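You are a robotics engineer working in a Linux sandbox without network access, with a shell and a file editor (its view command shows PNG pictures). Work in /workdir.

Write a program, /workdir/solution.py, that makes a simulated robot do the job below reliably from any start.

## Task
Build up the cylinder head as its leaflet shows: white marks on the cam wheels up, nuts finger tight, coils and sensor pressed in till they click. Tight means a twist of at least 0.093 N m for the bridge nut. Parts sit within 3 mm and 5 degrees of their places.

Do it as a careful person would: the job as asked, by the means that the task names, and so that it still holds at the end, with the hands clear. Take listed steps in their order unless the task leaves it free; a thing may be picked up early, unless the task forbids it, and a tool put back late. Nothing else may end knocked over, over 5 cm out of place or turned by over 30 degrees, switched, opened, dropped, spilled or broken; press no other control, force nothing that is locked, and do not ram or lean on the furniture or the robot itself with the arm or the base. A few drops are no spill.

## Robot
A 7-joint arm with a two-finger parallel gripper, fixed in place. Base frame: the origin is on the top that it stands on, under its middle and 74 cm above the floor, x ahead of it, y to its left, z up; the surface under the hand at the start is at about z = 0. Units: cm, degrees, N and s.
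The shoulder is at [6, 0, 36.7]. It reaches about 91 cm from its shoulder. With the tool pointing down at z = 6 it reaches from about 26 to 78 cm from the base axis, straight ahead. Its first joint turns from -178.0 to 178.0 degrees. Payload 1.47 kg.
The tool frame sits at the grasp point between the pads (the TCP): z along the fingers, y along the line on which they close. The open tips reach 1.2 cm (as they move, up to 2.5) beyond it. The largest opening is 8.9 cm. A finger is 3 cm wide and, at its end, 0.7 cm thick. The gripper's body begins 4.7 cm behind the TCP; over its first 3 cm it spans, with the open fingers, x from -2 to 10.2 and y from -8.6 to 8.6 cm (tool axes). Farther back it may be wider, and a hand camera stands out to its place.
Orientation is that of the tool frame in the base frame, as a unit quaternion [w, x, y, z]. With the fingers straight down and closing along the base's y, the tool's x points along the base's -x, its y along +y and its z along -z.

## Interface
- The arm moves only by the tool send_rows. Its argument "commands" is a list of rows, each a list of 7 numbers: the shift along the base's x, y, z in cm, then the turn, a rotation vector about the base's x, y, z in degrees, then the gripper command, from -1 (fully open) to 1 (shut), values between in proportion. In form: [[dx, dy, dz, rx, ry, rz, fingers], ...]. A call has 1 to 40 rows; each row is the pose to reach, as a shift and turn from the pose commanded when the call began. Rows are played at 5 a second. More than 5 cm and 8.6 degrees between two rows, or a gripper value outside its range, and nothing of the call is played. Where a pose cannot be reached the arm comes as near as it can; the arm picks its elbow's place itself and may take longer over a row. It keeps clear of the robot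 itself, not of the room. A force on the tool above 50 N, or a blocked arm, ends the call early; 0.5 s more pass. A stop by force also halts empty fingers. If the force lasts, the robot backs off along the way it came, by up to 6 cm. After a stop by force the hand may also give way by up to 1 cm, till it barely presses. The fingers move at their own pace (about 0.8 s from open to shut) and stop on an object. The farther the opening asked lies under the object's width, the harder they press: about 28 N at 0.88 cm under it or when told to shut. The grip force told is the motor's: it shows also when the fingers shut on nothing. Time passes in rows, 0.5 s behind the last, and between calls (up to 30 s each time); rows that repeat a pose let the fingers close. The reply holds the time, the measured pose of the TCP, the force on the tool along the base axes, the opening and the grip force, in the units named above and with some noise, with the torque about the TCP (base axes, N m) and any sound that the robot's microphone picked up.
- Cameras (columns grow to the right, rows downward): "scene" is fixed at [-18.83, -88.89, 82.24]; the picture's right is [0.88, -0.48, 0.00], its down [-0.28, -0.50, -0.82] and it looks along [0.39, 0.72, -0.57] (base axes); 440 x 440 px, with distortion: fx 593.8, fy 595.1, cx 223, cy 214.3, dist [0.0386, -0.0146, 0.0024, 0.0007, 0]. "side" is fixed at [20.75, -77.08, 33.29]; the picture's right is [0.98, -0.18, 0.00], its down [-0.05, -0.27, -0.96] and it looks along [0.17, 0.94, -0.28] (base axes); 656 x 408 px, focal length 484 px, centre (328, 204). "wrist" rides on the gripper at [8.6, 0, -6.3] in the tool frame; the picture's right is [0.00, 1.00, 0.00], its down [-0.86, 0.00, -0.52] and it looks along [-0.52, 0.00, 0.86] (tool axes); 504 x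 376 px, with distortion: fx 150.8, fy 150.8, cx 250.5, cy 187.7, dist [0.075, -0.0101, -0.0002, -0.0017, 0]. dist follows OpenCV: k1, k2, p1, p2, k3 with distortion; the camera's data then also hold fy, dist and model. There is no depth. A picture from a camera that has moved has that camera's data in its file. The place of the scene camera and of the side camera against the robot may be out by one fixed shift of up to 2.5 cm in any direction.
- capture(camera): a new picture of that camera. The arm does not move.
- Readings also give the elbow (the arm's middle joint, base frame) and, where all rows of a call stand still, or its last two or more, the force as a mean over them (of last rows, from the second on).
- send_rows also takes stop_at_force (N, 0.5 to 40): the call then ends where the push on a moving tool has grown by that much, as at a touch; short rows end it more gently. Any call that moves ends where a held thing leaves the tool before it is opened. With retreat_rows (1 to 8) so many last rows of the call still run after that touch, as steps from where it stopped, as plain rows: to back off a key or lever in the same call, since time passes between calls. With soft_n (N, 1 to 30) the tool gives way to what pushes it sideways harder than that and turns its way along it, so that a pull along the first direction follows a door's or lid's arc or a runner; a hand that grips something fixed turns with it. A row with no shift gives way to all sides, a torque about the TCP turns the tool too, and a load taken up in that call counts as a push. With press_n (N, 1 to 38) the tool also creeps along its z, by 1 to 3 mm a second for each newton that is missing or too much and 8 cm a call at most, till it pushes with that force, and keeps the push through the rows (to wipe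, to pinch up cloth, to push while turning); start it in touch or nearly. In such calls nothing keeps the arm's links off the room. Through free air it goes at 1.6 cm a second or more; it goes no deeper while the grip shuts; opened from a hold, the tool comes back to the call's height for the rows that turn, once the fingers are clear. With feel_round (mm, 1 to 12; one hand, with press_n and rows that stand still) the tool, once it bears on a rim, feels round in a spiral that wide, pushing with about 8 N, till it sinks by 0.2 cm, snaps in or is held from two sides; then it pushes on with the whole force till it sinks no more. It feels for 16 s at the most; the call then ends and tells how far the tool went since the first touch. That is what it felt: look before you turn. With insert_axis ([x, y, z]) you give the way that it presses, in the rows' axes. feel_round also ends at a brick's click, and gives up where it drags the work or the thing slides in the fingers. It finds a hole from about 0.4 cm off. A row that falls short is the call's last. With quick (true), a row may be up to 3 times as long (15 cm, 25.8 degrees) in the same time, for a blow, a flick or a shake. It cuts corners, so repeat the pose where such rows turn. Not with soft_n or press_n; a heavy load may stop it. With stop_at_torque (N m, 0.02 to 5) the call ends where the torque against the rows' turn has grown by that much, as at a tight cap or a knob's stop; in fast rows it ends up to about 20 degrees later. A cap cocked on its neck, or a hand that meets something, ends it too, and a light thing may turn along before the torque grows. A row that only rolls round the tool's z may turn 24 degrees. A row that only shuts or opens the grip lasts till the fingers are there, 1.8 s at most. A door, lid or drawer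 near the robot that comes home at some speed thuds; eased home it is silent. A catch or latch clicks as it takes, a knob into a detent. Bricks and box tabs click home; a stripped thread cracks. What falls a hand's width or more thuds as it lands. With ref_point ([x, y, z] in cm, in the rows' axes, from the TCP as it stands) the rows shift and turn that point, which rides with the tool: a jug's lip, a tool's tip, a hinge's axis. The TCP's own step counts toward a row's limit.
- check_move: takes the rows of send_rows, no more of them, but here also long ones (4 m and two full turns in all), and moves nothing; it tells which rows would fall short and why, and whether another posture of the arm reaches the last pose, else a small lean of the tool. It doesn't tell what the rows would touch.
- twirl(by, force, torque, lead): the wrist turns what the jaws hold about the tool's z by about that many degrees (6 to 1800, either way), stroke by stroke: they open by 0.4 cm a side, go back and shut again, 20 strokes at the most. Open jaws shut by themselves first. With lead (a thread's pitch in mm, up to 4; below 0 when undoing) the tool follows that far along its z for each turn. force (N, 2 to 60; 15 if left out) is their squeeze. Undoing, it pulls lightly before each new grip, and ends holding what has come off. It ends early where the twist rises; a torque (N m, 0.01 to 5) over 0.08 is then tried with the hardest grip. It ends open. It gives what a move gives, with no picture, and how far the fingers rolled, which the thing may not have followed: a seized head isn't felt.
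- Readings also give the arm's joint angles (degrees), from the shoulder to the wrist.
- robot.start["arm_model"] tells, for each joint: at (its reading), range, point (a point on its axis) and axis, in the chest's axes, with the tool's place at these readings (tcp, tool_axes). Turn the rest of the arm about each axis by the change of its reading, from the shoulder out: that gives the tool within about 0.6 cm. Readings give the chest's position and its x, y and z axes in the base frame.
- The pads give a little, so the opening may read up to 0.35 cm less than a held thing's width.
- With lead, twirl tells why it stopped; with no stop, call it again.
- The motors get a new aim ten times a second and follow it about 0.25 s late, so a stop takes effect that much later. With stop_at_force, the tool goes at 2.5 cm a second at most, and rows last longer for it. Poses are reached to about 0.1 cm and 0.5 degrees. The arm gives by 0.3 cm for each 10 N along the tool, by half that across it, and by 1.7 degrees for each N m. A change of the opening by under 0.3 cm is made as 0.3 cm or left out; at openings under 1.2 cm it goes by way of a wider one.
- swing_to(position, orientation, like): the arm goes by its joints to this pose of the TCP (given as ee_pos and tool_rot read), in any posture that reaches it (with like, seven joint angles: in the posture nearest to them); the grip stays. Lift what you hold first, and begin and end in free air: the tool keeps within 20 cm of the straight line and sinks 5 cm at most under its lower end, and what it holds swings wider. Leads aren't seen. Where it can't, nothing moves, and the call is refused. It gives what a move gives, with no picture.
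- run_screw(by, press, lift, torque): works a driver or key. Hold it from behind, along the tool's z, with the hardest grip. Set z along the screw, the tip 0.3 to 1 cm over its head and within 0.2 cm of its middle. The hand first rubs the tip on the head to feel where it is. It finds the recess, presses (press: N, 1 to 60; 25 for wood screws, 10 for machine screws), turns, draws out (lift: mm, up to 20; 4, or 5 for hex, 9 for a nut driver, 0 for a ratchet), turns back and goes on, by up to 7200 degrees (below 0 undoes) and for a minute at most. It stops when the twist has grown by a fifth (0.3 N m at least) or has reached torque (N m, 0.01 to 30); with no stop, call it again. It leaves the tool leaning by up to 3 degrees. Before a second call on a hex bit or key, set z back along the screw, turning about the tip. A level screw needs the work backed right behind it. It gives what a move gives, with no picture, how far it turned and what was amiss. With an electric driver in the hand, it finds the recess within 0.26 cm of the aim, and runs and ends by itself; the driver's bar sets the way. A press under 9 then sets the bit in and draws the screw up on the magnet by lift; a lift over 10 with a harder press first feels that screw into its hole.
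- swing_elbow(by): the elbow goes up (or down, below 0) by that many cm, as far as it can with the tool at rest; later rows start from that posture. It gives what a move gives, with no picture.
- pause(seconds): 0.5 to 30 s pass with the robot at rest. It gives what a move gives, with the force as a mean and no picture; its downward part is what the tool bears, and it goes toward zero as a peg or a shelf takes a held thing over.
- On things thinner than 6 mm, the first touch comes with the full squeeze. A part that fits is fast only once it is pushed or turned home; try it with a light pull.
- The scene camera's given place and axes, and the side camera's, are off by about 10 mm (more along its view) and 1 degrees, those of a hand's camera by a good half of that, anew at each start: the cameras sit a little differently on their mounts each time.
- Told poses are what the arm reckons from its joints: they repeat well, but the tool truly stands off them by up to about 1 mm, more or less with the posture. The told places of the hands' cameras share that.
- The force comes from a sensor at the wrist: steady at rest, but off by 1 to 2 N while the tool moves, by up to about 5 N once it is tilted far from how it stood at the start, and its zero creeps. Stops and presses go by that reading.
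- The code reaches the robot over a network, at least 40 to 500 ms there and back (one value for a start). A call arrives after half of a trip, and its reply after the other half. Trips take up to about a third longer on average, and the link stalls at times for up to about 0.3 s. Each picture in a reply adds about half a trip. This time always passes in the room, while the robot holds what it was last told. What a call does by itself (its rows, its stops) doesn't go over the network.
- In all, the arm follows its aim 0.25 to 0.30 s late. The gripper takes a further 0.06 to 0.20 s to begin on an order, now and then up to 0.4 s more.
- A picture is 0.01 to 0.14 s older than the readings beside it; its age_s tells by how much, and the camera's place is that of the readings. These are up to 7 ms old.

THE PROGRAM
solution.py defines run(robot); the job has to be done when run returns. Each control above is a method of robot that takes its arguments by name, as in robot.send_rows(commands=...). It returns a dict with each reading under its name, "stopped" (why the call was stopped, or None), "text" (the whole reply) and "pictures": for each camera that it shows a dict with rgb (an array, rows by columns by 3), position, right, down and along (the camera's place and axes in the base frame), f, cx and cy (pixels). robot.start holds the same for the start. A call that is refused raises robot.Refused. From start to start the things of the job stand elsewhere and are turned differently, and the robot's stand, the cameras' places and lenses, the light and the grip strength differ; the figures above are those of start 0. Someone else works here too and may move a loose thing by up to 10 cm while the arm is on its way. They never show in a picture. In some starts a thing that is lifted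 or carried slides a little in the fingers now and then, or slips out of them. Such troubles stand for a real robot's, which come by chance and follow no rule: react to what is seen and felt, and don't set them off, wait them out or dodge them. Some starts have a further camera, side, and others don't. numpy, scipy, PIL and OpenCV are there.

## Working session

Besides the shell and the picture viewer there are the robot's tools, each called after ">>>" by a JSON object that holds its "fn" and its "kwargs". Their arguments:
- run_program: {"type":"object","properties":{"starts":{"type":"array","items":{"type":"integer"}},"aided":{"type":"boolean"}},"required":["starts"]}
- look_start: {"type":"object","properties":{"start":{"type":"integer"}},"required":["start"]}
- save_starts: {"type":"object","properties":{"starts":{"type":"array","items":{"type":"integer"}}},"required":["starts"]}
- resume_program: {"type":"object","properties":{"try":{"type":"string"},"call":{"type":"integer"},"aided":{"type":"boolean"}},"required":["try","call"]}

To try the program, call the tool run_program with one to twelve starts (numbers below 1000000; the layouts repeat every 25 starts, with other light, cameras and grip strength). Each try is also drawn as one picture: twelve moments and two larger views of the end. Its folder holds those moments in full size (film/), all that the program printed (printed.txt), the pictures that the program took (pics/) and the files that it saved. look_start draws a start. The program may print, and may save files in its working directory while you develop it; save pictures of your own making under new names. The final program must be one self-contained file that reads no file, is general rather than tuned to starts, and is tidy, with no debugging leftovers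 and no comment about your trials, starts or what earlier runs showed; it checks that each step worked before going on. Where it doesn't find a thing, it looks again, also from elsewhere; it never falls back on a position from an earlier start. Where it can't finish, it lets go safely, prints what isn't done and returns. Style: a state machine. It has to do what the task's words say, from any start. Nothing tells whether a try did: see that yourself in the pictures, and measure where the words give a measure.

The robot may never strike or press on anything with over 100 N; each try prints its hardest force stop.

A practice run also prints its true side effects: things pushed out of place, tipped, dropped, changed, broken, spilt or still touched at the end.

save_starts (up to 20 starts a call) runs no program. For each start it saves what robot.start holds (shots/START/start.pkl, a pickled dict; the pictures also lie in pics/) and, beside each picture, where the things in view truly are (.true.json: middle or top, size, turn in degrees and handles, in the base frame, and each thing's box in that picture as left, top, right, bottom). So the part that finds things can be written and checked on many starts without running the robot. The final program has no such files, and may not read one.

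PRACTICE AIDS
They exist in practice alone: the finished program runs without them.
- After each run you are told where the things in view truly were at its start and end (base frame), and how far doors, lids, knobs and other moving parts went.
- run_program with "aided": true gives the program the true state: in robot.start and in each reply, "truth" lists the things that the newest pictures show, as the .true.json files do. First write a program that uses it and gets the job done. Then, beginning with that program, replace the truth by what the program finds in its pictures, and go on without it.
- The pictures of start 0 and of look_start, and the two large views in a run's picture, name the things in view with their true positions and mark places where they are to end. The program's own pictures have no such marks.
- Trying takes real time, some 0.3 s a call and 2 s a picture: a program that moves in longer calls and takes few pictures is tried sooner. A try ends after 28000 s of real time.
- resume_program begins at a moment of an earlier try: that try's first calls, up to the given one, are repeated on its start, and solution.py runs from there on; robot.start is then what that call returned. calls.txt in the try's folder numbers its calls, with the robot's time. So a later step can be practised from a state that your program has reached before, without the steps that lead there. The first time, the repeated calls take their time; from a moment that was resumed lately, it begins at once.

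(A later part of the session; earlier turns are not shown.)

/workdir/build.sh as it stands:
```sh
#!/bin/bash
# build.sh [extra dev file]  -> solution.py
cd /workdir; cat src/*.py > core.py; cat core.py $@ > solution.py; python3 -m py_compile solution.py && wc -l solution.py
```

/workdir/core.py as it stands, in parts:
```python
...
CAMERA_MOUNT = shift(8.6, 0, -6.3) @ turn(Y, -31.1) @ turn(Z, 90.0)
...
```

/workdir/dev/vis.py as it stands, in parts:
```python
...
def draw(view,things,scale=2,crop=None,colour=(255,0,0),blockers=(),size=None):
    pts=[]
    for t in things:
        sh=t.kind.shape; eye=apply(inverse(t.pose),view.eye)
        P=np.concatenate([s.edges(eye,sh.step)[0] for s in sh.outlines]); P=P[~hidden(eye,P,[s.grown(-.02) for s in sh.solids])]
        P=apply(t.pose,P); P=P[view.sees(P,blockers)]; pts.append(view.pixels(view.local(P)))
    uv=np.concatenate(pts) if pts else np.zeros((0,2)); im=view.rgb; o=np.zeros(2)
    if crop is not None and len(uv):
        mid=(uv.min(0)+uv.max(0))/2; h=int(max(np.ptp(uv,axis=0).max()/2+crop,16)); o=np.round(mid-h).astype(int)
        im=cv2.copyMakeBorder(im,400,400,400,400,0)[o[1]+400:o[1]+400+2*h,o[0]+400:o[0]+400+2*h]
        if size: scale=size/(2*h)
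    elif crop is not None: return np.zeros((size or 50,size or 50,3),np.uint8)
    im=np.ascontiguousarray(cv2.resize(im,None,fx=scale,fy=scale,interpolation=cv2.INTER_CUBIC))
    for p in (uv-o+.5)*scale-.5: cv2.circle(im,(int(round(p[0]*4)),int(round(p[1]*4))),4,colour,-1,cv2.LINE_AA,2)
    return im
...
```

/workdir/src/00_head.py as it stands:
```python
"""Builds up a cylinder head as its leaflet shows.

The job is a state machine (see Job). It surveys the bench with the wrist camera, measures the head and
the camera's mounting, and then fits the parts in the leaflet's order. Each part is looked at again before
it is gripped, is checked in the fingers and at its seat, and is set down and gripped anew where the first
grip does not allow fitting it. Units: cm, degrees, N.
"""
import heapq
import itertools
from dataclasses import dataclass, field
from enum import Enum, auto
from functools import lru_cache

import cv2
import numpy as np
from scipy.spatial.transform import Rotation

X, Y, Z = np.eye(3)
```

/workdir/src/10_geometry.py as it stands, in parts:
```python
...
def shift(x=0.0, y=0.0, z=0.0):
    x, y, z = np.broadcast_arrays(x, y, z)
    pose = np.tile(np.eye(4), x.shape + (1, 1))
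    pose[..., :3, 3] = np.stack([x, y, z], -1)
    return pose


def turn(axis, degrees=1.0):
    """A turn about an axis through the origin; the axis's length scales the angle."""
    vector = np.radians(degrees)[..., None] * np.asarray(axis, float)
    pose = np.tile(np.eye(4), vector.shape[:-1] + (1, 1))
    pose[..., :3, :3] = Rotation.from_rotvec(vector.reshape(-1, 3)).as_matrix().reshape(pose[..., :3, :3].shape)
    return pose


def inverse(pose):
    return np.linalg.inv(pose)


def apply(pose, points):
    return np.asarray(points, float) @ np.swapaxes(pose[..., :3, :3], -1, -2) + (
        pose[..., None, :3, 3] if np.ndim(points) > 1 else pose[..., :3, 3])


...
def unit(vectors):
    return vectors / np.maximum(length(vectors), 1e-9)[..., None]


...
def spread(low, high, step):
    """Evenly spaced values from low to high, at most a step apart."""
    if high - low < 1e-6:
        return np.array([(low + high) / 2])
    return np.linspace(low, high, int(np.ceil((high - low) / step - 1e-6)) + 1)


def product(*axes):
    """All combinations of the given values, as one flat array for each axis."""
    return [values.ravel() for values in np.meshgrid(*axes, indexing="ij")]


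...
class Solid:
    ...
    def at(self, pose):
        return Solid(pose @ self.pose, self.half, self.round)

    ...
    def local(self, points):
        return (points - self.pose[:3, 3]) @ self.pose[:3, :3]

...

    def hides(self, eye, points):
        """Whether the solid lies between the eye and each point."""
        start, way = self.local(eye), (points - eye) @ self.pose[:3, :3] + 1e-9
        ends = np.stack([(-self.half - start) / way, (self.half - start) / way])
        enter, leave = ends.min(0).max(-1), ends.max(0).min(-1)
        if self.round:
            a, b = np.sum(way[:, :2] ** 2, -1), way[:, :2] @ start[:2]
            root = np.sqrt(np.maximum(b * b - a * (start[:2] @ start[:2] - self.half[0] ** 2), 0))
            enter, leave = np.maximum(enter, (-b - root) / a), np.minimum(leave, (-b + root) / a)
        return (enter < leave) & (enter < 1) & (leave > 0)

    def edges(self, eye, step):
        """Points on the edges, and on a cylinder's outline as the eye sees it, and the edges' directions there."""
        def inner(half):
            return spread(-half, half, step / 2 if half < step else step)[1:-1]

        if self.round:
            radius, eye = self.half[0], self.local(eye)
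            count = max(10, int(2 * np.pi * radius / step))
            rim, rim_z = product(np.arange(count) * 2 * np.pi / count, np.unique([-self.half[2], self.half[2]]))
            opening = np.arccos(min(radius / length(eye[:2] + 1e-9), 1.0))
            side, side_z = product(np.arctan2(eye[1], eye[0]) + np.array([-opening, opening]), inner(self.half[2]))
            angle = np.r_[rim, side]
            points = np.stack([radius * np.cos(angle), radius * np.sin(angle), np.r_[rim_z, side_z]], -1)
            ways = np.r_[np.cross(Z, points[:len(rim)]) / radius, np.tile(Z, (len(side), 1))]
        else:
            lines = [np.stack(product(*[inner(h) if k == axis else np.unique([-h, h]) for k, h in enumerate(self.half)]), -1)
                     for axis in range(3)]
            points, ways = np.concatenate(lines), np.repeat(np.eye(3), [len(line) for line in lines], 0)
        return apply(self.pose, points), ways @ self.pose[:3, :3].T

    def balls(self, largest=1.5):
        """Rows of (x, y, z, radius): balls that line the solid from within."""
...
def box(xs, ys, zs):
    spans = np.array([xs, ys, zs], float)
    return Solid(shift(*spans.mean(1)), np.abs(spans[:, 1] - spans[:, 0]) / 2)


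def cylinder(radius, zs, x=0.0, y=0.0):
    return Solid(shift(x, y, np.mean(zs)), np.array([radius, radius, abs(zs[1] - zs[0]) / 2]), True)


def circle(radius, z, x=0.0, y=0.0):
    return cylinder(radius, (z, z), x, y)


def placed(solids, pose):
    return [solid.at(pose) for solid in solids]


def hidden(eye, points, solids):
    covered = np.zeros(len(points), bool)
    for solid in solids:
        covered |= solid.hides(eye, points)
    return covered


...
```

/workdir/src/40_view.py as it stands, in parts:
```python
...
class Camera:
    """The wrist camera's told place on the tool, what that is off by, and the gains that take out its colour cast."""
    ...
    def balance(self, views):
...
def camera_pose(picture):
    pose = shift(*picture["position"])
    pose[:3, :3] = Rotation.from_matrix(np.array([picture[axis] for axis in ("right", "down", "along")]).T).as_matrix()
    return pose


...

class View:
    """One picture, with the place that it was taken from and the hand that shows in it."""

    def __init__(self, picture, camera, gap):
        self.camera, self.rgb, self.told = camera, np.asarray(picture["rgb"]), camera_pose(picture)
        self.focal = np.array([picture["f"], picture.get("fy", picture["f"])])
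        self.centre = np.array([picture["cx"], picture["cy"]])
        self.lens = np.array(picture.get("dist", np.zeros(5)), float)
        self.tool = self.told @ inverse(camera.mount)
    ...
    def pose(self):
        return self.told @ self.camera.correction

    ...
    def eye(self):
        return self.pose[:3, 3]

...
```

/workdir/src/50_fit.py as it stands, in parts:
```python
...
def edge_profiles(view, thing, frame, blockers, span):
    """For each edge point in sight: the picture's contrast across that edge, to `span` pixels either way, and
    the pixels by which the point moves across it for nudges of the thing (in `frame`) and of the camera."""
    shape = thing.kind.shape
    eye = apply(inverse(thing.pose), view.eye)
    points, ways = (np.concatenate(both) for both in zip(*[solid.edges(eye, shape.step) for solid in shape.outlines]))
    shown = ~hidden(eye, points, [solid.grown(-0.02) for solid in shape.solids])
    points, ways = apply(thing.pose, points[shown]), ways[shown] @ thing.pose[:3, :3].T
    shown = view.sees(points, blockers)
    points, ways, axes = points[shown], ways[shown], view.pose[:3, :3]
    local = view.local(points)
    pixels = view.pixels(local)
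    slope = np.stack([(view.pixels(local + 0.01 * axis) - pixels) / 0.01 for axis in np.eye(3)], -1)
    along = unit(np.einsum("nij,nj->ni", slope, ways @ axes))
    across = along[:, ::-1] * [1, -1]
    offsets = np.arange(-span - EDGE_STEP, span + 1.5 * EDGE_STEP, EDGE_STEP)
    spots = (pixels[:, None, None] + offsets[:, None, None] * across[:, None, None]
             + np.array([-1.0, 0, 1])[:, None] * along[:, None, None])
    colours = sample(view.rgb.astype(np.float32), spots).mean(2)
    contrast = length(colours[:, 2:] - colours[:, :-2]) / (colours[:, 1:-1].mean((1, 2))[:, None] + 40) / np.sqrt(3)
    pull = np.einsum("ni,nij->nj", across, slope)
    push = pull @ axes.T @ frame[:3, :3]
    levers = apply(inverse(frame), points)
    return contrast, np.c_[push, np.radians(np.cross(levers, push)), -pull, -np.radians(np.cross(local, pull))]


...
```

```bash
cd /workdir && python3 - <<'E'
s=open('src/10_geometry.py').read()
a=s.index('    def hides(self, eye, points):'); b=s.index('    def edges(self, eye, step):')
s=s[:a]+'''    def entry(self, eye, rays):
        """How many of its own lengths each ray from the eye goes till it meets the solid; infinite if it misses."""
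        start, way = self.local(eye), rays @ self.pose[:3, :3] + 1e-9
        near, far = -(np.copysign(self.half, way) + start) / way, (np.copysign(self.half, way) - start) / way
        enter, leave = np.maximum.reduce(near.T), np.minimum.reduce(far.T)
        if self.round:
            a, b = way[:, 0] ** 2 + way[:, 1] ** 2, way[:, :2] @ start[:2]
            root = np.sqrt(np.maximum(b * b - a * (start[:2] @ start[:2] - self.half[0] ** 2), 0))
            enter, leave = np.maximum(enter, (-b - root) / a), np.minimum(leave, (-b + root) / a)
        return np.where((enter < leave) & (leave > 0), enter, np.inf)

'''+s[b:]
s=s.replace('''        covered |= solid.hides(eye, points)''','''        covered |= solid.entry(eye, points - eye) < 1''')
s=s.replace('''def placed(solids, pose):''','''def rod(radius, xs, y=0.0, z=0.0):
    return cylinder(radius, xs).at(shift(0, y, z) @ turn(Y, 90.0))


def lattice(xs=0.0, ys=0.0, zs=0.0):
    return np.stack(product(xs, ys, zs), -1).astype(float)


def ring(radius, z, count=8):
    return apply(turn(Z, np.arange(count) * 360.0 / count), [radius, 0, z])


def placed(solids, pose):''')
open('src/10_geometry.py','w').write(s)
E
cat > src/30_things.py <<'E'


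# ---------------------------------------------------------------------------------------------------------
# The things on the bench
# ---------------------------------------------------------------------------------------------------------

class Colour(IntEnum):
    BENCH, PINE, GREY, DARK, WHITE, RED, BLUE, GREEN, ORANGE = range(9)


@dataclass
class Mark:
    """Points, in a thing's frame, that show a colour in every picture or, if not `present`, never do."""
    colour: Colour
    points: np.ndarray
    present: bool = True


@dataclass
class Rest:
    """A way to stand or lie on the bench, and how far height, roll and pitch may differ from it."""
    pose: np.ndarray
    slack: tuple = (0.0, 0.0, 0.0)


@dataclass(eq=False)
class Kind:
    """What a thing is like. `outlines` are the edges that show in pictures, `grain` the size of its marks."""
    name: str
    solids: list
    outlines: list
    marks: list
    grain: float
    rests: tuple = (Rest(np.eye(4)),)


@dataclass(eq=False)
class Thing:
    kind: Kind
    pose: np.ndarray
    rest: Rest = None

    @property
    def solids(self):
        return placed(self.kind.solids, self.pose)

    @property
    def middle(self):
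        corners = np.concatenate([solid.balls()[:, :3] for solid in self.kind.solids])
        return apply(self.pose, (corners.min(0) + corners.max(0)) / 2)


BOTH = np.array([-1.0, 1.0])


def frame_points(x, y, z, step):
    """Points on a level rectangle round the z axis."""
    return np.r_[lattice(spread(-x, x, step), BOTH * y, z), lattice(BOTH * x, spread(-y, y, step)[1:-1], z)]


def lying(height, pitch=0.0):
    """The pose of a round part whose z axis lies along the bench, its origin at that height."""
    return shift(0, 0, height) @ turn(Y, 90.0 - pitch)


# The head's frame: origin on the bench under the deck's middle, x toward the sensor's boss, y toward "EX".
BORES = lattice([-6.1, -2.3, 2.3, 6.1], BOTH * 4.2, 7.0)
WELLS = lattice(BOTH * 4.2, 0, 7.0)
STUDS = lattice(BOTH * 9.6, BOTH * 6.63, 12.5)
BOSS = np.array([12.9, 0.0, 8.2])


def head_kind():
    deck = box((-10.55, 10.55), (-7.85, 7.85), (0, 7))
    walls = [box(BOTH + end * 9.57, ys, (7, 9.6)) for end in BOTH for ys in ((-7.75, -5.43), (-3, 3), (5.43, 7.75))]
    saddles = [box(BOTH + end * 9.57, (-7, 7), (7, 8.4)) for end in BOTH]
    studs = [cylinder(0.37, (9.6, z), x, y) for x, y, z in STUDS]
    boss = cylinder(1.6, (4.5, BOSS[2]), BOSS[0])
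    flanks = [box((-11, 11), (-7.85, 7.85), (0, 6.6)), box((-7.5, 7.5), (-9.6, 9.6), (1.5, 5.5))]
    holes = ([circle(1.43, z, x, y) for x, y, z in BORES] + [circle(1.05, z, x, y) for x, y, z in WELLS]
             + [circle(radius, 7, 0, y) for y in BOTH * 6.45 for radius in (1.07, 0.6)]
             + [circle(radius, BOSS[2], BOSS[0]) for radius in (1.6, 0.93)])
    marks = [Mark(Colour.GREY, np.r_[lattice(0, 0, 4), frame_points(9.3, 6.5, 4, 5)]),
             Mark(Colour.GREY, np.r_[frame_points(12.5, 10.5, 7, 6), frame_points(6, 4, 12, 6)], False),
             Mark(Colour.GREY, np.r_[frame_points(9.6, 7, 6.5, 4), lattice(BOTH * 9.6, [-6.6, 0, 6.6], 9)]),
             Mark(Colour.GREY, lattice([12.3, 13.5], BOTH * 0.6, 7.5))]
    return Kind("cylinder head", [deck, *walls, *saddles, *studs, boss, *flanks], holes + walls + studs, marks, 1.5)


def leaflet_kind():
    """Its frame: origin at the middle of its foot, x toward the reader."""
    lean = turn(Y, -30.0)
    sheet = box((-0.3, 0), (-21, 21), (0, 30.3)).at(lean)
    marks = [Mark(Colour.WHITE, apply(lean, lattice(0, [0, -18, -9, 9, 18], [2, 14, 27]))),
             Mark(Colour.BENCH, np.r_[lattice(2.5, spread(-20, 20, 5)), lattice([-2, -6], BOTH * 24)]),
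             Mark(Colour.WHITE, apply(lean, lattice(0, spread(-19.5, 19.5, 5), 1.2)))]
    prop = [box((-20, -6), (-21, 21), (0, 9)), box((-20, -11), (-21, 21), (9, 18))]
    return Kind("leaflet", [sheet, *prop], [sheet], marks, 2.0)


def slab_kind(name, x, y, z):
    slab = box((-x, x), (-y, y), (0, z))
    marks = [Mark(Colour.PINE, np.r_[lattice(0, 0, z / 2), frame_points(x - 0.9, y - 0.9, z - 0.3, 4)]),
             Mark(Colour.PINE, lattice(spread(-x, x, 4), BOTH * (y + 1.5), z), False),
             Mark(Colour.PINE, lattice(BOTH * (x + 1.5), spread(-y, y, 3), z), False)]
    return Kind(name, [slab], [slab], marks, 1.2)


def rack_kind():
    bars = [box(BOTH * 0.8 + end * 9.57, (-7, 7), (0, 4)) for end in BOTH] + [box((-9.5, 9.5), (-2.05, 2.05), (0, 0.8))]
    marks = [Mark(Colour.PINE, lattice([0, -6, -3, 3, 6], [0, -1.2, 1.2], 0.6)),
             Mark(Colour.PINE, lattice(BOTH * 9.57, [-6.4, -2.2, 0, 2.2, 6.4], 3.2)),
             Mark(Colour.PINE, np.r_[lattice(spread(-6, 6, 3), BOTH * 3.5, 0.8), frame_points(12, 9, 3, 6)], False)]
    return Kind("camshaft rack", bars, bars, marks, 1.0)


def tappet_kind():
    body = cylinder(1.4, (0, 2.6))
    marks = [Mark(Colour.GREY, np.r_[lattice(0, 0, 2.6), ring(0.95, 2.6, 6)]), Mark(Colour.GREY, ring(2.1, 2.6), False)]
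    return Kind("tappet", [body], [circle(1.39, 2.6), circle(1.15, 2.6)], marks, 0.5, (Rest(shift()), Rest(shift(z=1.0))))


def camshaft_kind(name, colour):
    """Its frame: x along the shaft from the wheel to the tail, z toward the white mark."""
    lobes = [-4.0, -0.25, 4.4, 8.25]
    wheel, white_mark = rod(3.1, (-12.05, -11.05)), box((-12.7, -11.0), (-0.3, 0.3), (1.5, 3.15))
    shaft = ([rod(1.6, BOTH * 0.15 + x) for x in (-8.9, -6.1)] + [rod(1.5, BOTH * 0.65 + x) for x in lobes]
             + [rod(1.18, (-8.9, -6.1)), rod(1.18, (10.55, 12.7)), rod(1.02, (-11.1, 10.6))])
    noses = [box(BOTH * 0.65 + x, (-2.1, 2.1), (-0.7, 0.7)) for x in lobes]
    marks = [Mark(colour, apply(shift(-11.55) @ turn(Y, 90.0), np.roll(ring(2.3, 0, 10), -2, 0))),
             Mark(Colour.GREY, lattice(spread(-8, 12, 2))),
             Mark(Colour.GREY, np.r_[lattice([-2.1, 2.1, 6.3, 11], BOTH * 2.2), lattice(14.2, [-1, 0, 1])], False)]
    rests = [Rest(shift(z=4.0), (0.3, 10, 2)), Rest(shift(z=2.3) @ turn(Y, 4.5), (0.3, 10, 2)),
             Rest(shift(z=4.2) @ turn(Y, -5.0), (1.5, 10, 7))]
    return Kind(name, [wheel, *shaft, *noses], [wheel, white_mark, *shaft], marks, 0.8, rests)


def bridge_kind():
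    parts = [box((-5.9, 5.9), (-0.98, 0.98), (0, 2.1))] + [cylinder(1.0, (0, 2.1), end * 6.63) for end in BOTH]
    holes = [circle(0.42, 2.1, end * 6.63) for end in BOTH]
    marks = [Mark(Colour.GREY, lattice([0, -1.8, 1.8, -3.6, 3.6, -5.4, 5.4], 0, 1.8)),
             Mark(Colour.GREY, lattice(spread(-6, 6, 3), BOTH * 2.2, 2.1), False),
             Mark(Colour.GREY, lattice(BOTH * 7.1, BOTH * 0.4, 1.9)),
             Mark(Colour.GREY, lattice(BOTH * 8.8, [-1, 0, 1], 2.1), False)]
    return Kind("bridge", parts, parts + holes, marks, 0.8)


def nut_kind():
    parts = [cylinder(0.8, (0, 0.25)), cylinder(0.7, (0.25, 1.3))]
    marks = [Mark(Colour.DARK, np.r_[lattice(0, 0, 0.65), ring(0.35, 0.65, 4)]), Mark(Colour.DARK, ring(1.6, 0.9), False)]
    return Kind("nut", parts, parts, marks, 0.4)


def coil_kind():
    """Its frame, like the sensor's: origin at the tip, z along the body."""
    parts = [cylinder(1.0, (0, 2.6)), cylinder(1.0, (2.6, 9.75)), cylinder(1.43, (9.75, 12.45)), cylinder(0.8, (12.45, 13.6)),
             cylinder(1.5, (10.1, 10.78))]
    marks = [Mark(Colour.GREY, lattice(0, 0, [11.4, 12, 13])), Mark(Colour.DARK, lattice(0, 0, [0.7, 1.3, 1.9, 11.7])),
             Mark(Colour.GREY, lattice(0, 0, spread(3.5, 9, 1.2))), Mark(Colour.GREY, lattice(0, BOTH * 2.1, [1, 4, 7]), False)]
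    rests = [Rest(lying(0.95, 3.3), (0.5, 0, 6)), Rest(shift()), Rest(shift(z=0.6), (0.5, 1, 1))]
    return Kind("coil", parts, parts, marks, 0.7, rests)


def sensor_kind():
    parts = [cylinder(0.8, (0, 2.4)), cylinder(1.3, (2.4, 4.3)), cylinder(0.8, (4.3, 5.5)), cylinder(0.85, (1.53, 1.88))]
    marks = [Mark(Colour.GREEN, np.r_[lattice(0, 0, [3.4, 4.8]), ring(0.7, 3.4, 4)]), Mark(Colour.GREY, lattice(0, 0, [0.4, 0.8])),
             Mark(Colour.GREEN, np.r_[lattice(0, 0, [0.3, 6.6]), lattice(0, BOTH * 2.1, 3.4)], False)]
    rests = [Rest(lying(1.3), (0.2, 0, 8)), Rest(lying(2.6), (0.5, 0, 12)), Rest(shift()), Rest(shift(z=1.2))]
    return Kind("sensor", parts, parts, marks, 0.5, rests)


HEAD, LEAFLET, RACK = head_kind(), leaflet_kind(), rack_kind()
TRAY, BOARD = slab_kind("tappet tray", 12.0, 5.8, 1.5), slab_kind("coil board", 10.5, 3.4, 3.6)
INLET_CAM, EXHAUST_CAM = camshaft_kind("inlet camshaft", Colour.BLUE), camshaft_kind("exhaust camshaft", Colour.RED)
TAPPET, BRIDGE, NUT, COIL, SENSOR = tappet_kind(), bridge_kind(), nut_kind(), coil_kind(), sensor_kind()
E
sed -i 's/from enum import Enum, auto/from enum import Enum, IntEnum, auto/; s/from functools import lru_cache/from functools import cached_property, lru_cache/' src/00_head.py
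python3 - <<'E'
s=open('/workdir/src/40_view.py').read()
s=s.replace('''class View:''','''def ramp(values, low, high):
    return np.clip((values - low) / (high - low), 0, 1)


def colour_maps(rgb):
    """For each Colour, how surely each pixel of a colour-balanced picture shows it (0 to 255)."""
    red, green, blue = np.moveaxis(rgb, -1, 0)
    warmth, redness = (red - blue) / (red + blue + 16), (red - green) / (red + green + 16)
    wooden = ramp(warmth, 0.07, 0.13) * ramp(warmth, 0.5, 0.4)
    yellow = ramp(redness / np.maximum(warmth, 0.05), 0.42, 0.32)
    bench_pixels = (wooden * (1 - yellow) > 0.7) & (green > 25)
    light = green / (np.median(green[bench_pixels]) if bench_pixels.sum() > 2000 else 100.0)
    greenness = (green - np.maximum(red, blue)) / (green + 16)
    pine = wooden * yellow * ramp(light, 0.7, 1.0)
    grey = ramp(warmth, 0.12, 0.06) * ramp(warmth, -0.3, -0.2) * ramp(greenness, 0.2, 0.1)
    maps = [wooden - pine, pine, grey, ramp(red / green.clip(1) * light, 0.62, 0.42), grey * ramp(light, 1.1, 1.45),
            ramp(redness, 0.25, 0.38) * ramp((green - blue) / (red + 16), 0.2, 0.12), ramp(warmth, -0.15, -0.28),
            ramp(greenness, 0.08, 0.18), ramp(warmth, 0.36, 0.48) * ramp((green - blue) / (red + 16), 0.12, 0.2)]
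    return (255 * np.array(maps)).astype(np.uint8)


@lru_cache(maxsize=None)
def pixel_rays(size, focal, centre, lens):
    """Unit rays, in the camera's frame, through every second pixel."""
    rows, columns = product(np.arange(0.5, size[0], 2), np.arange(0.5, size[1], 2))
    matrix = np.array([[focal[0], 0, centre[0]], [0, focal[1], centre[1]], [0, 0, 1]])
    flat = cv2.undistortPoints(np.stack([columns, rows], -1)[:, None], matrix, np.array(lens))[:, 0]
    return unit(np.c_[flat, np.ones(len(flat))])


class View:''')
s+='''
    @cached_property
    def colours(self):
        gains = self.camera.gains.astype(np.float32)
        return colour_maps(np.minimum(self.rgb * gains, 255 * gains.min()))

    def depths(self, solids):
        """For every second pixel, how far away the nearest of the solids is."""
        rays = pixel_rays(*(tuple(v) for v in (self.rgb.shape[:2], self.focal, self.centre, self.lens))) @ self.pose[:3, :3].T
        depths = np.full(len(rays), np.inf)
        for solid in solids:
            way = solid.pose[:3, 3] - self.eye
            beside = way @ way - solid.half @ solid.half
            near = np.flatnonzero(rays @ way > np.sqrt(beside)) if beside > 0 else slice(None)
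            depths[near] = np.minimum(depths[near], solid.entry(self.eye, rays[near]))
        return depths.reshape((self.rgb.shape[0] + 1) // 2, -1).astype(np.float32)
'''
open('/workdir/src/40_view.py','w').write(s)
s=open('/workdir/src/50_fit.py').read()
s=s.replace('''    shape = thing.kind.shape
''','''    kind = thing.kind
''').replace("solid.edges(eye, shape.step) for solid in shape.outlines","solid.edges(eye, 0.55 * kind.grain) for solid in kind.outlines").replace("for solid in shape.solids","for solid in kind.solids")
open('/workdir/src/50_fit.py','w').write(s)
s=open('/workdir/dev/vis.py').read()
s=s.replace("sh=t.kind.shape;","sh=t.kind;").replace("sh.step","0.55*sh.grain")
s+='''
def survey(s):
    f=glob.glob(f'/workdir/runs/0*_start{s}/survey.pkl')[0]; cam=Camera(CAMERA_MOUNT)
    st=pickle.load(open(f'/workdir/shots/{s}/start.pkl','rb'))
    w,x,y,z=st['tool_rot']; T=shift(*st['ee_pos']); T[:3,:3]=Rotation.from_quat([x,y,z,w]).as_matrix()
    cam.mount=inverse(T)@camera_pose(st['pictures']['wrist'])
    V=[View(p,cam,8.9) for p in pickle.load(open(f,'rb'))]; cam.balance(V); return V
PAL=np.array([(90,50,20),(255,220,0),(130,130,130),(-130,-130,60),(125,125,125),(255,0,0),(0,200,255),(0,255,0),(255,120,255)])/255
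def false(v): return np.clip(np.einsum('chw,ck->hwk',v.colours.astype(float),PAL),0,255).astype(np.uint8)
'''
open('/workdir/dev/vis.py','w').write(s)
E
./build.sh && python3 - <<'E'
import sys; sys.path.insert(0,'/workdir/dev')
from vis import *
out=[]
for s,k in ((0,3),(0,6),(2,4),(5,5),(9,3),(13,4)):
    V=survey(s); print(s,V[0].camera.gains); out+=[V[k].rgb[:300],false(V[k])[:300]]
sheet(out,4,'/workdir/v/a.png')
E
```

```text
742 solution.py
0 [0.99 1.   1.02]
0 [0.99 1.   1.02]
2 [0.98 1.   1.03]
5 [1.01 1.   0.99]
9 [0.97 1.   1.04]
13 [0.94 1.   1.05]
```

View /workdir/v/a.png

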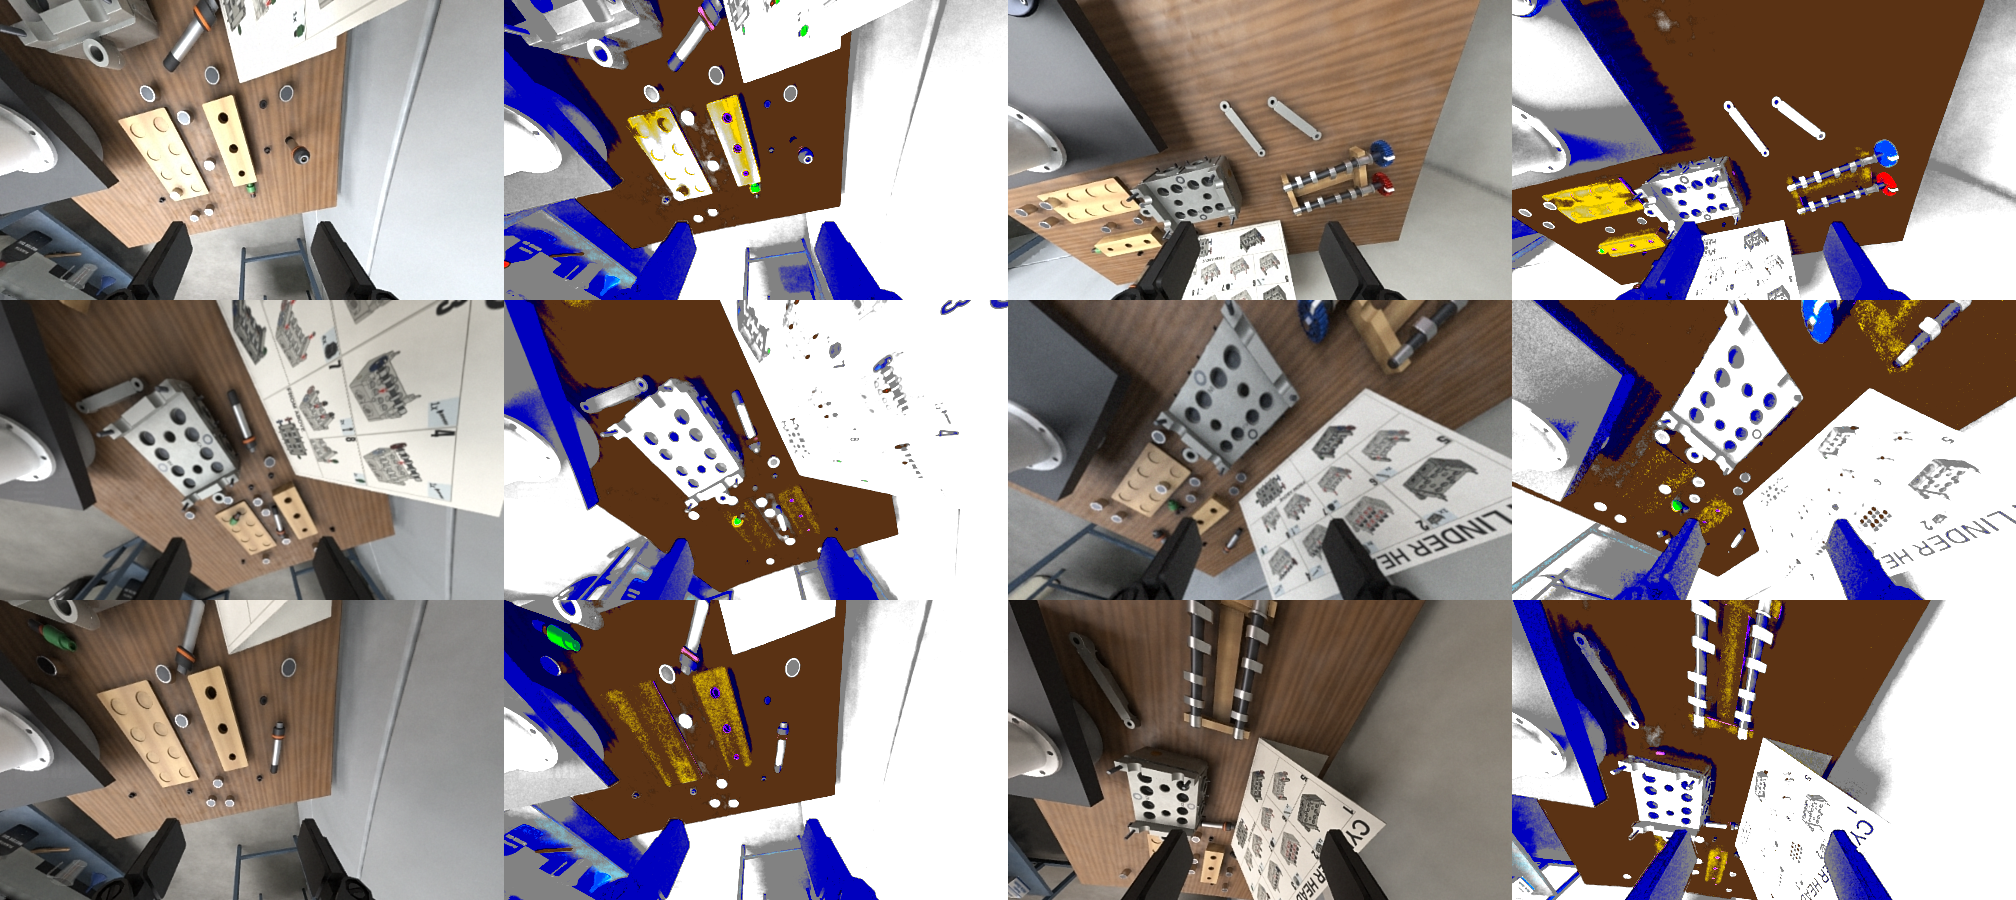

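```bash
cd /workdir && python3 - <<'E'
import sys; sys.path.insert(0,'/workdir/dev')
from vis import *
ims=[]
for s in (0,2,5,9,13,7,17,20):
    V=survey(s); H=np.zeros((300,300))
    for v in V[1:7]:
        rgb=cv2.blur(v.rgb[:220,80:420].astype(np.float32),(3,3))*v.camera.gains; r,g,b=rgb.reshape(-1,3).T
        w=(r-b)/(r+b+16); m=w>.04; lvl=np.median(g[w>.15]); ratio=(r-g)/(r-b+1e-6)
        H+=np.histogram2d(g[m]/lvl,ratio[m],bins=300,range=[[0,3],[0,1]])[0]
    im=(np.clip(np.log1p(H)/np.log(100),0,1)*255).astype(np.uint8); im=np.dstack([im]*3); im[::50,:,0]=255; im[:,::30,0]=255; ims.append(im)
sheet(ims,4,'v/a.png',scale=1.3)
E
```

```text
(no output)
```

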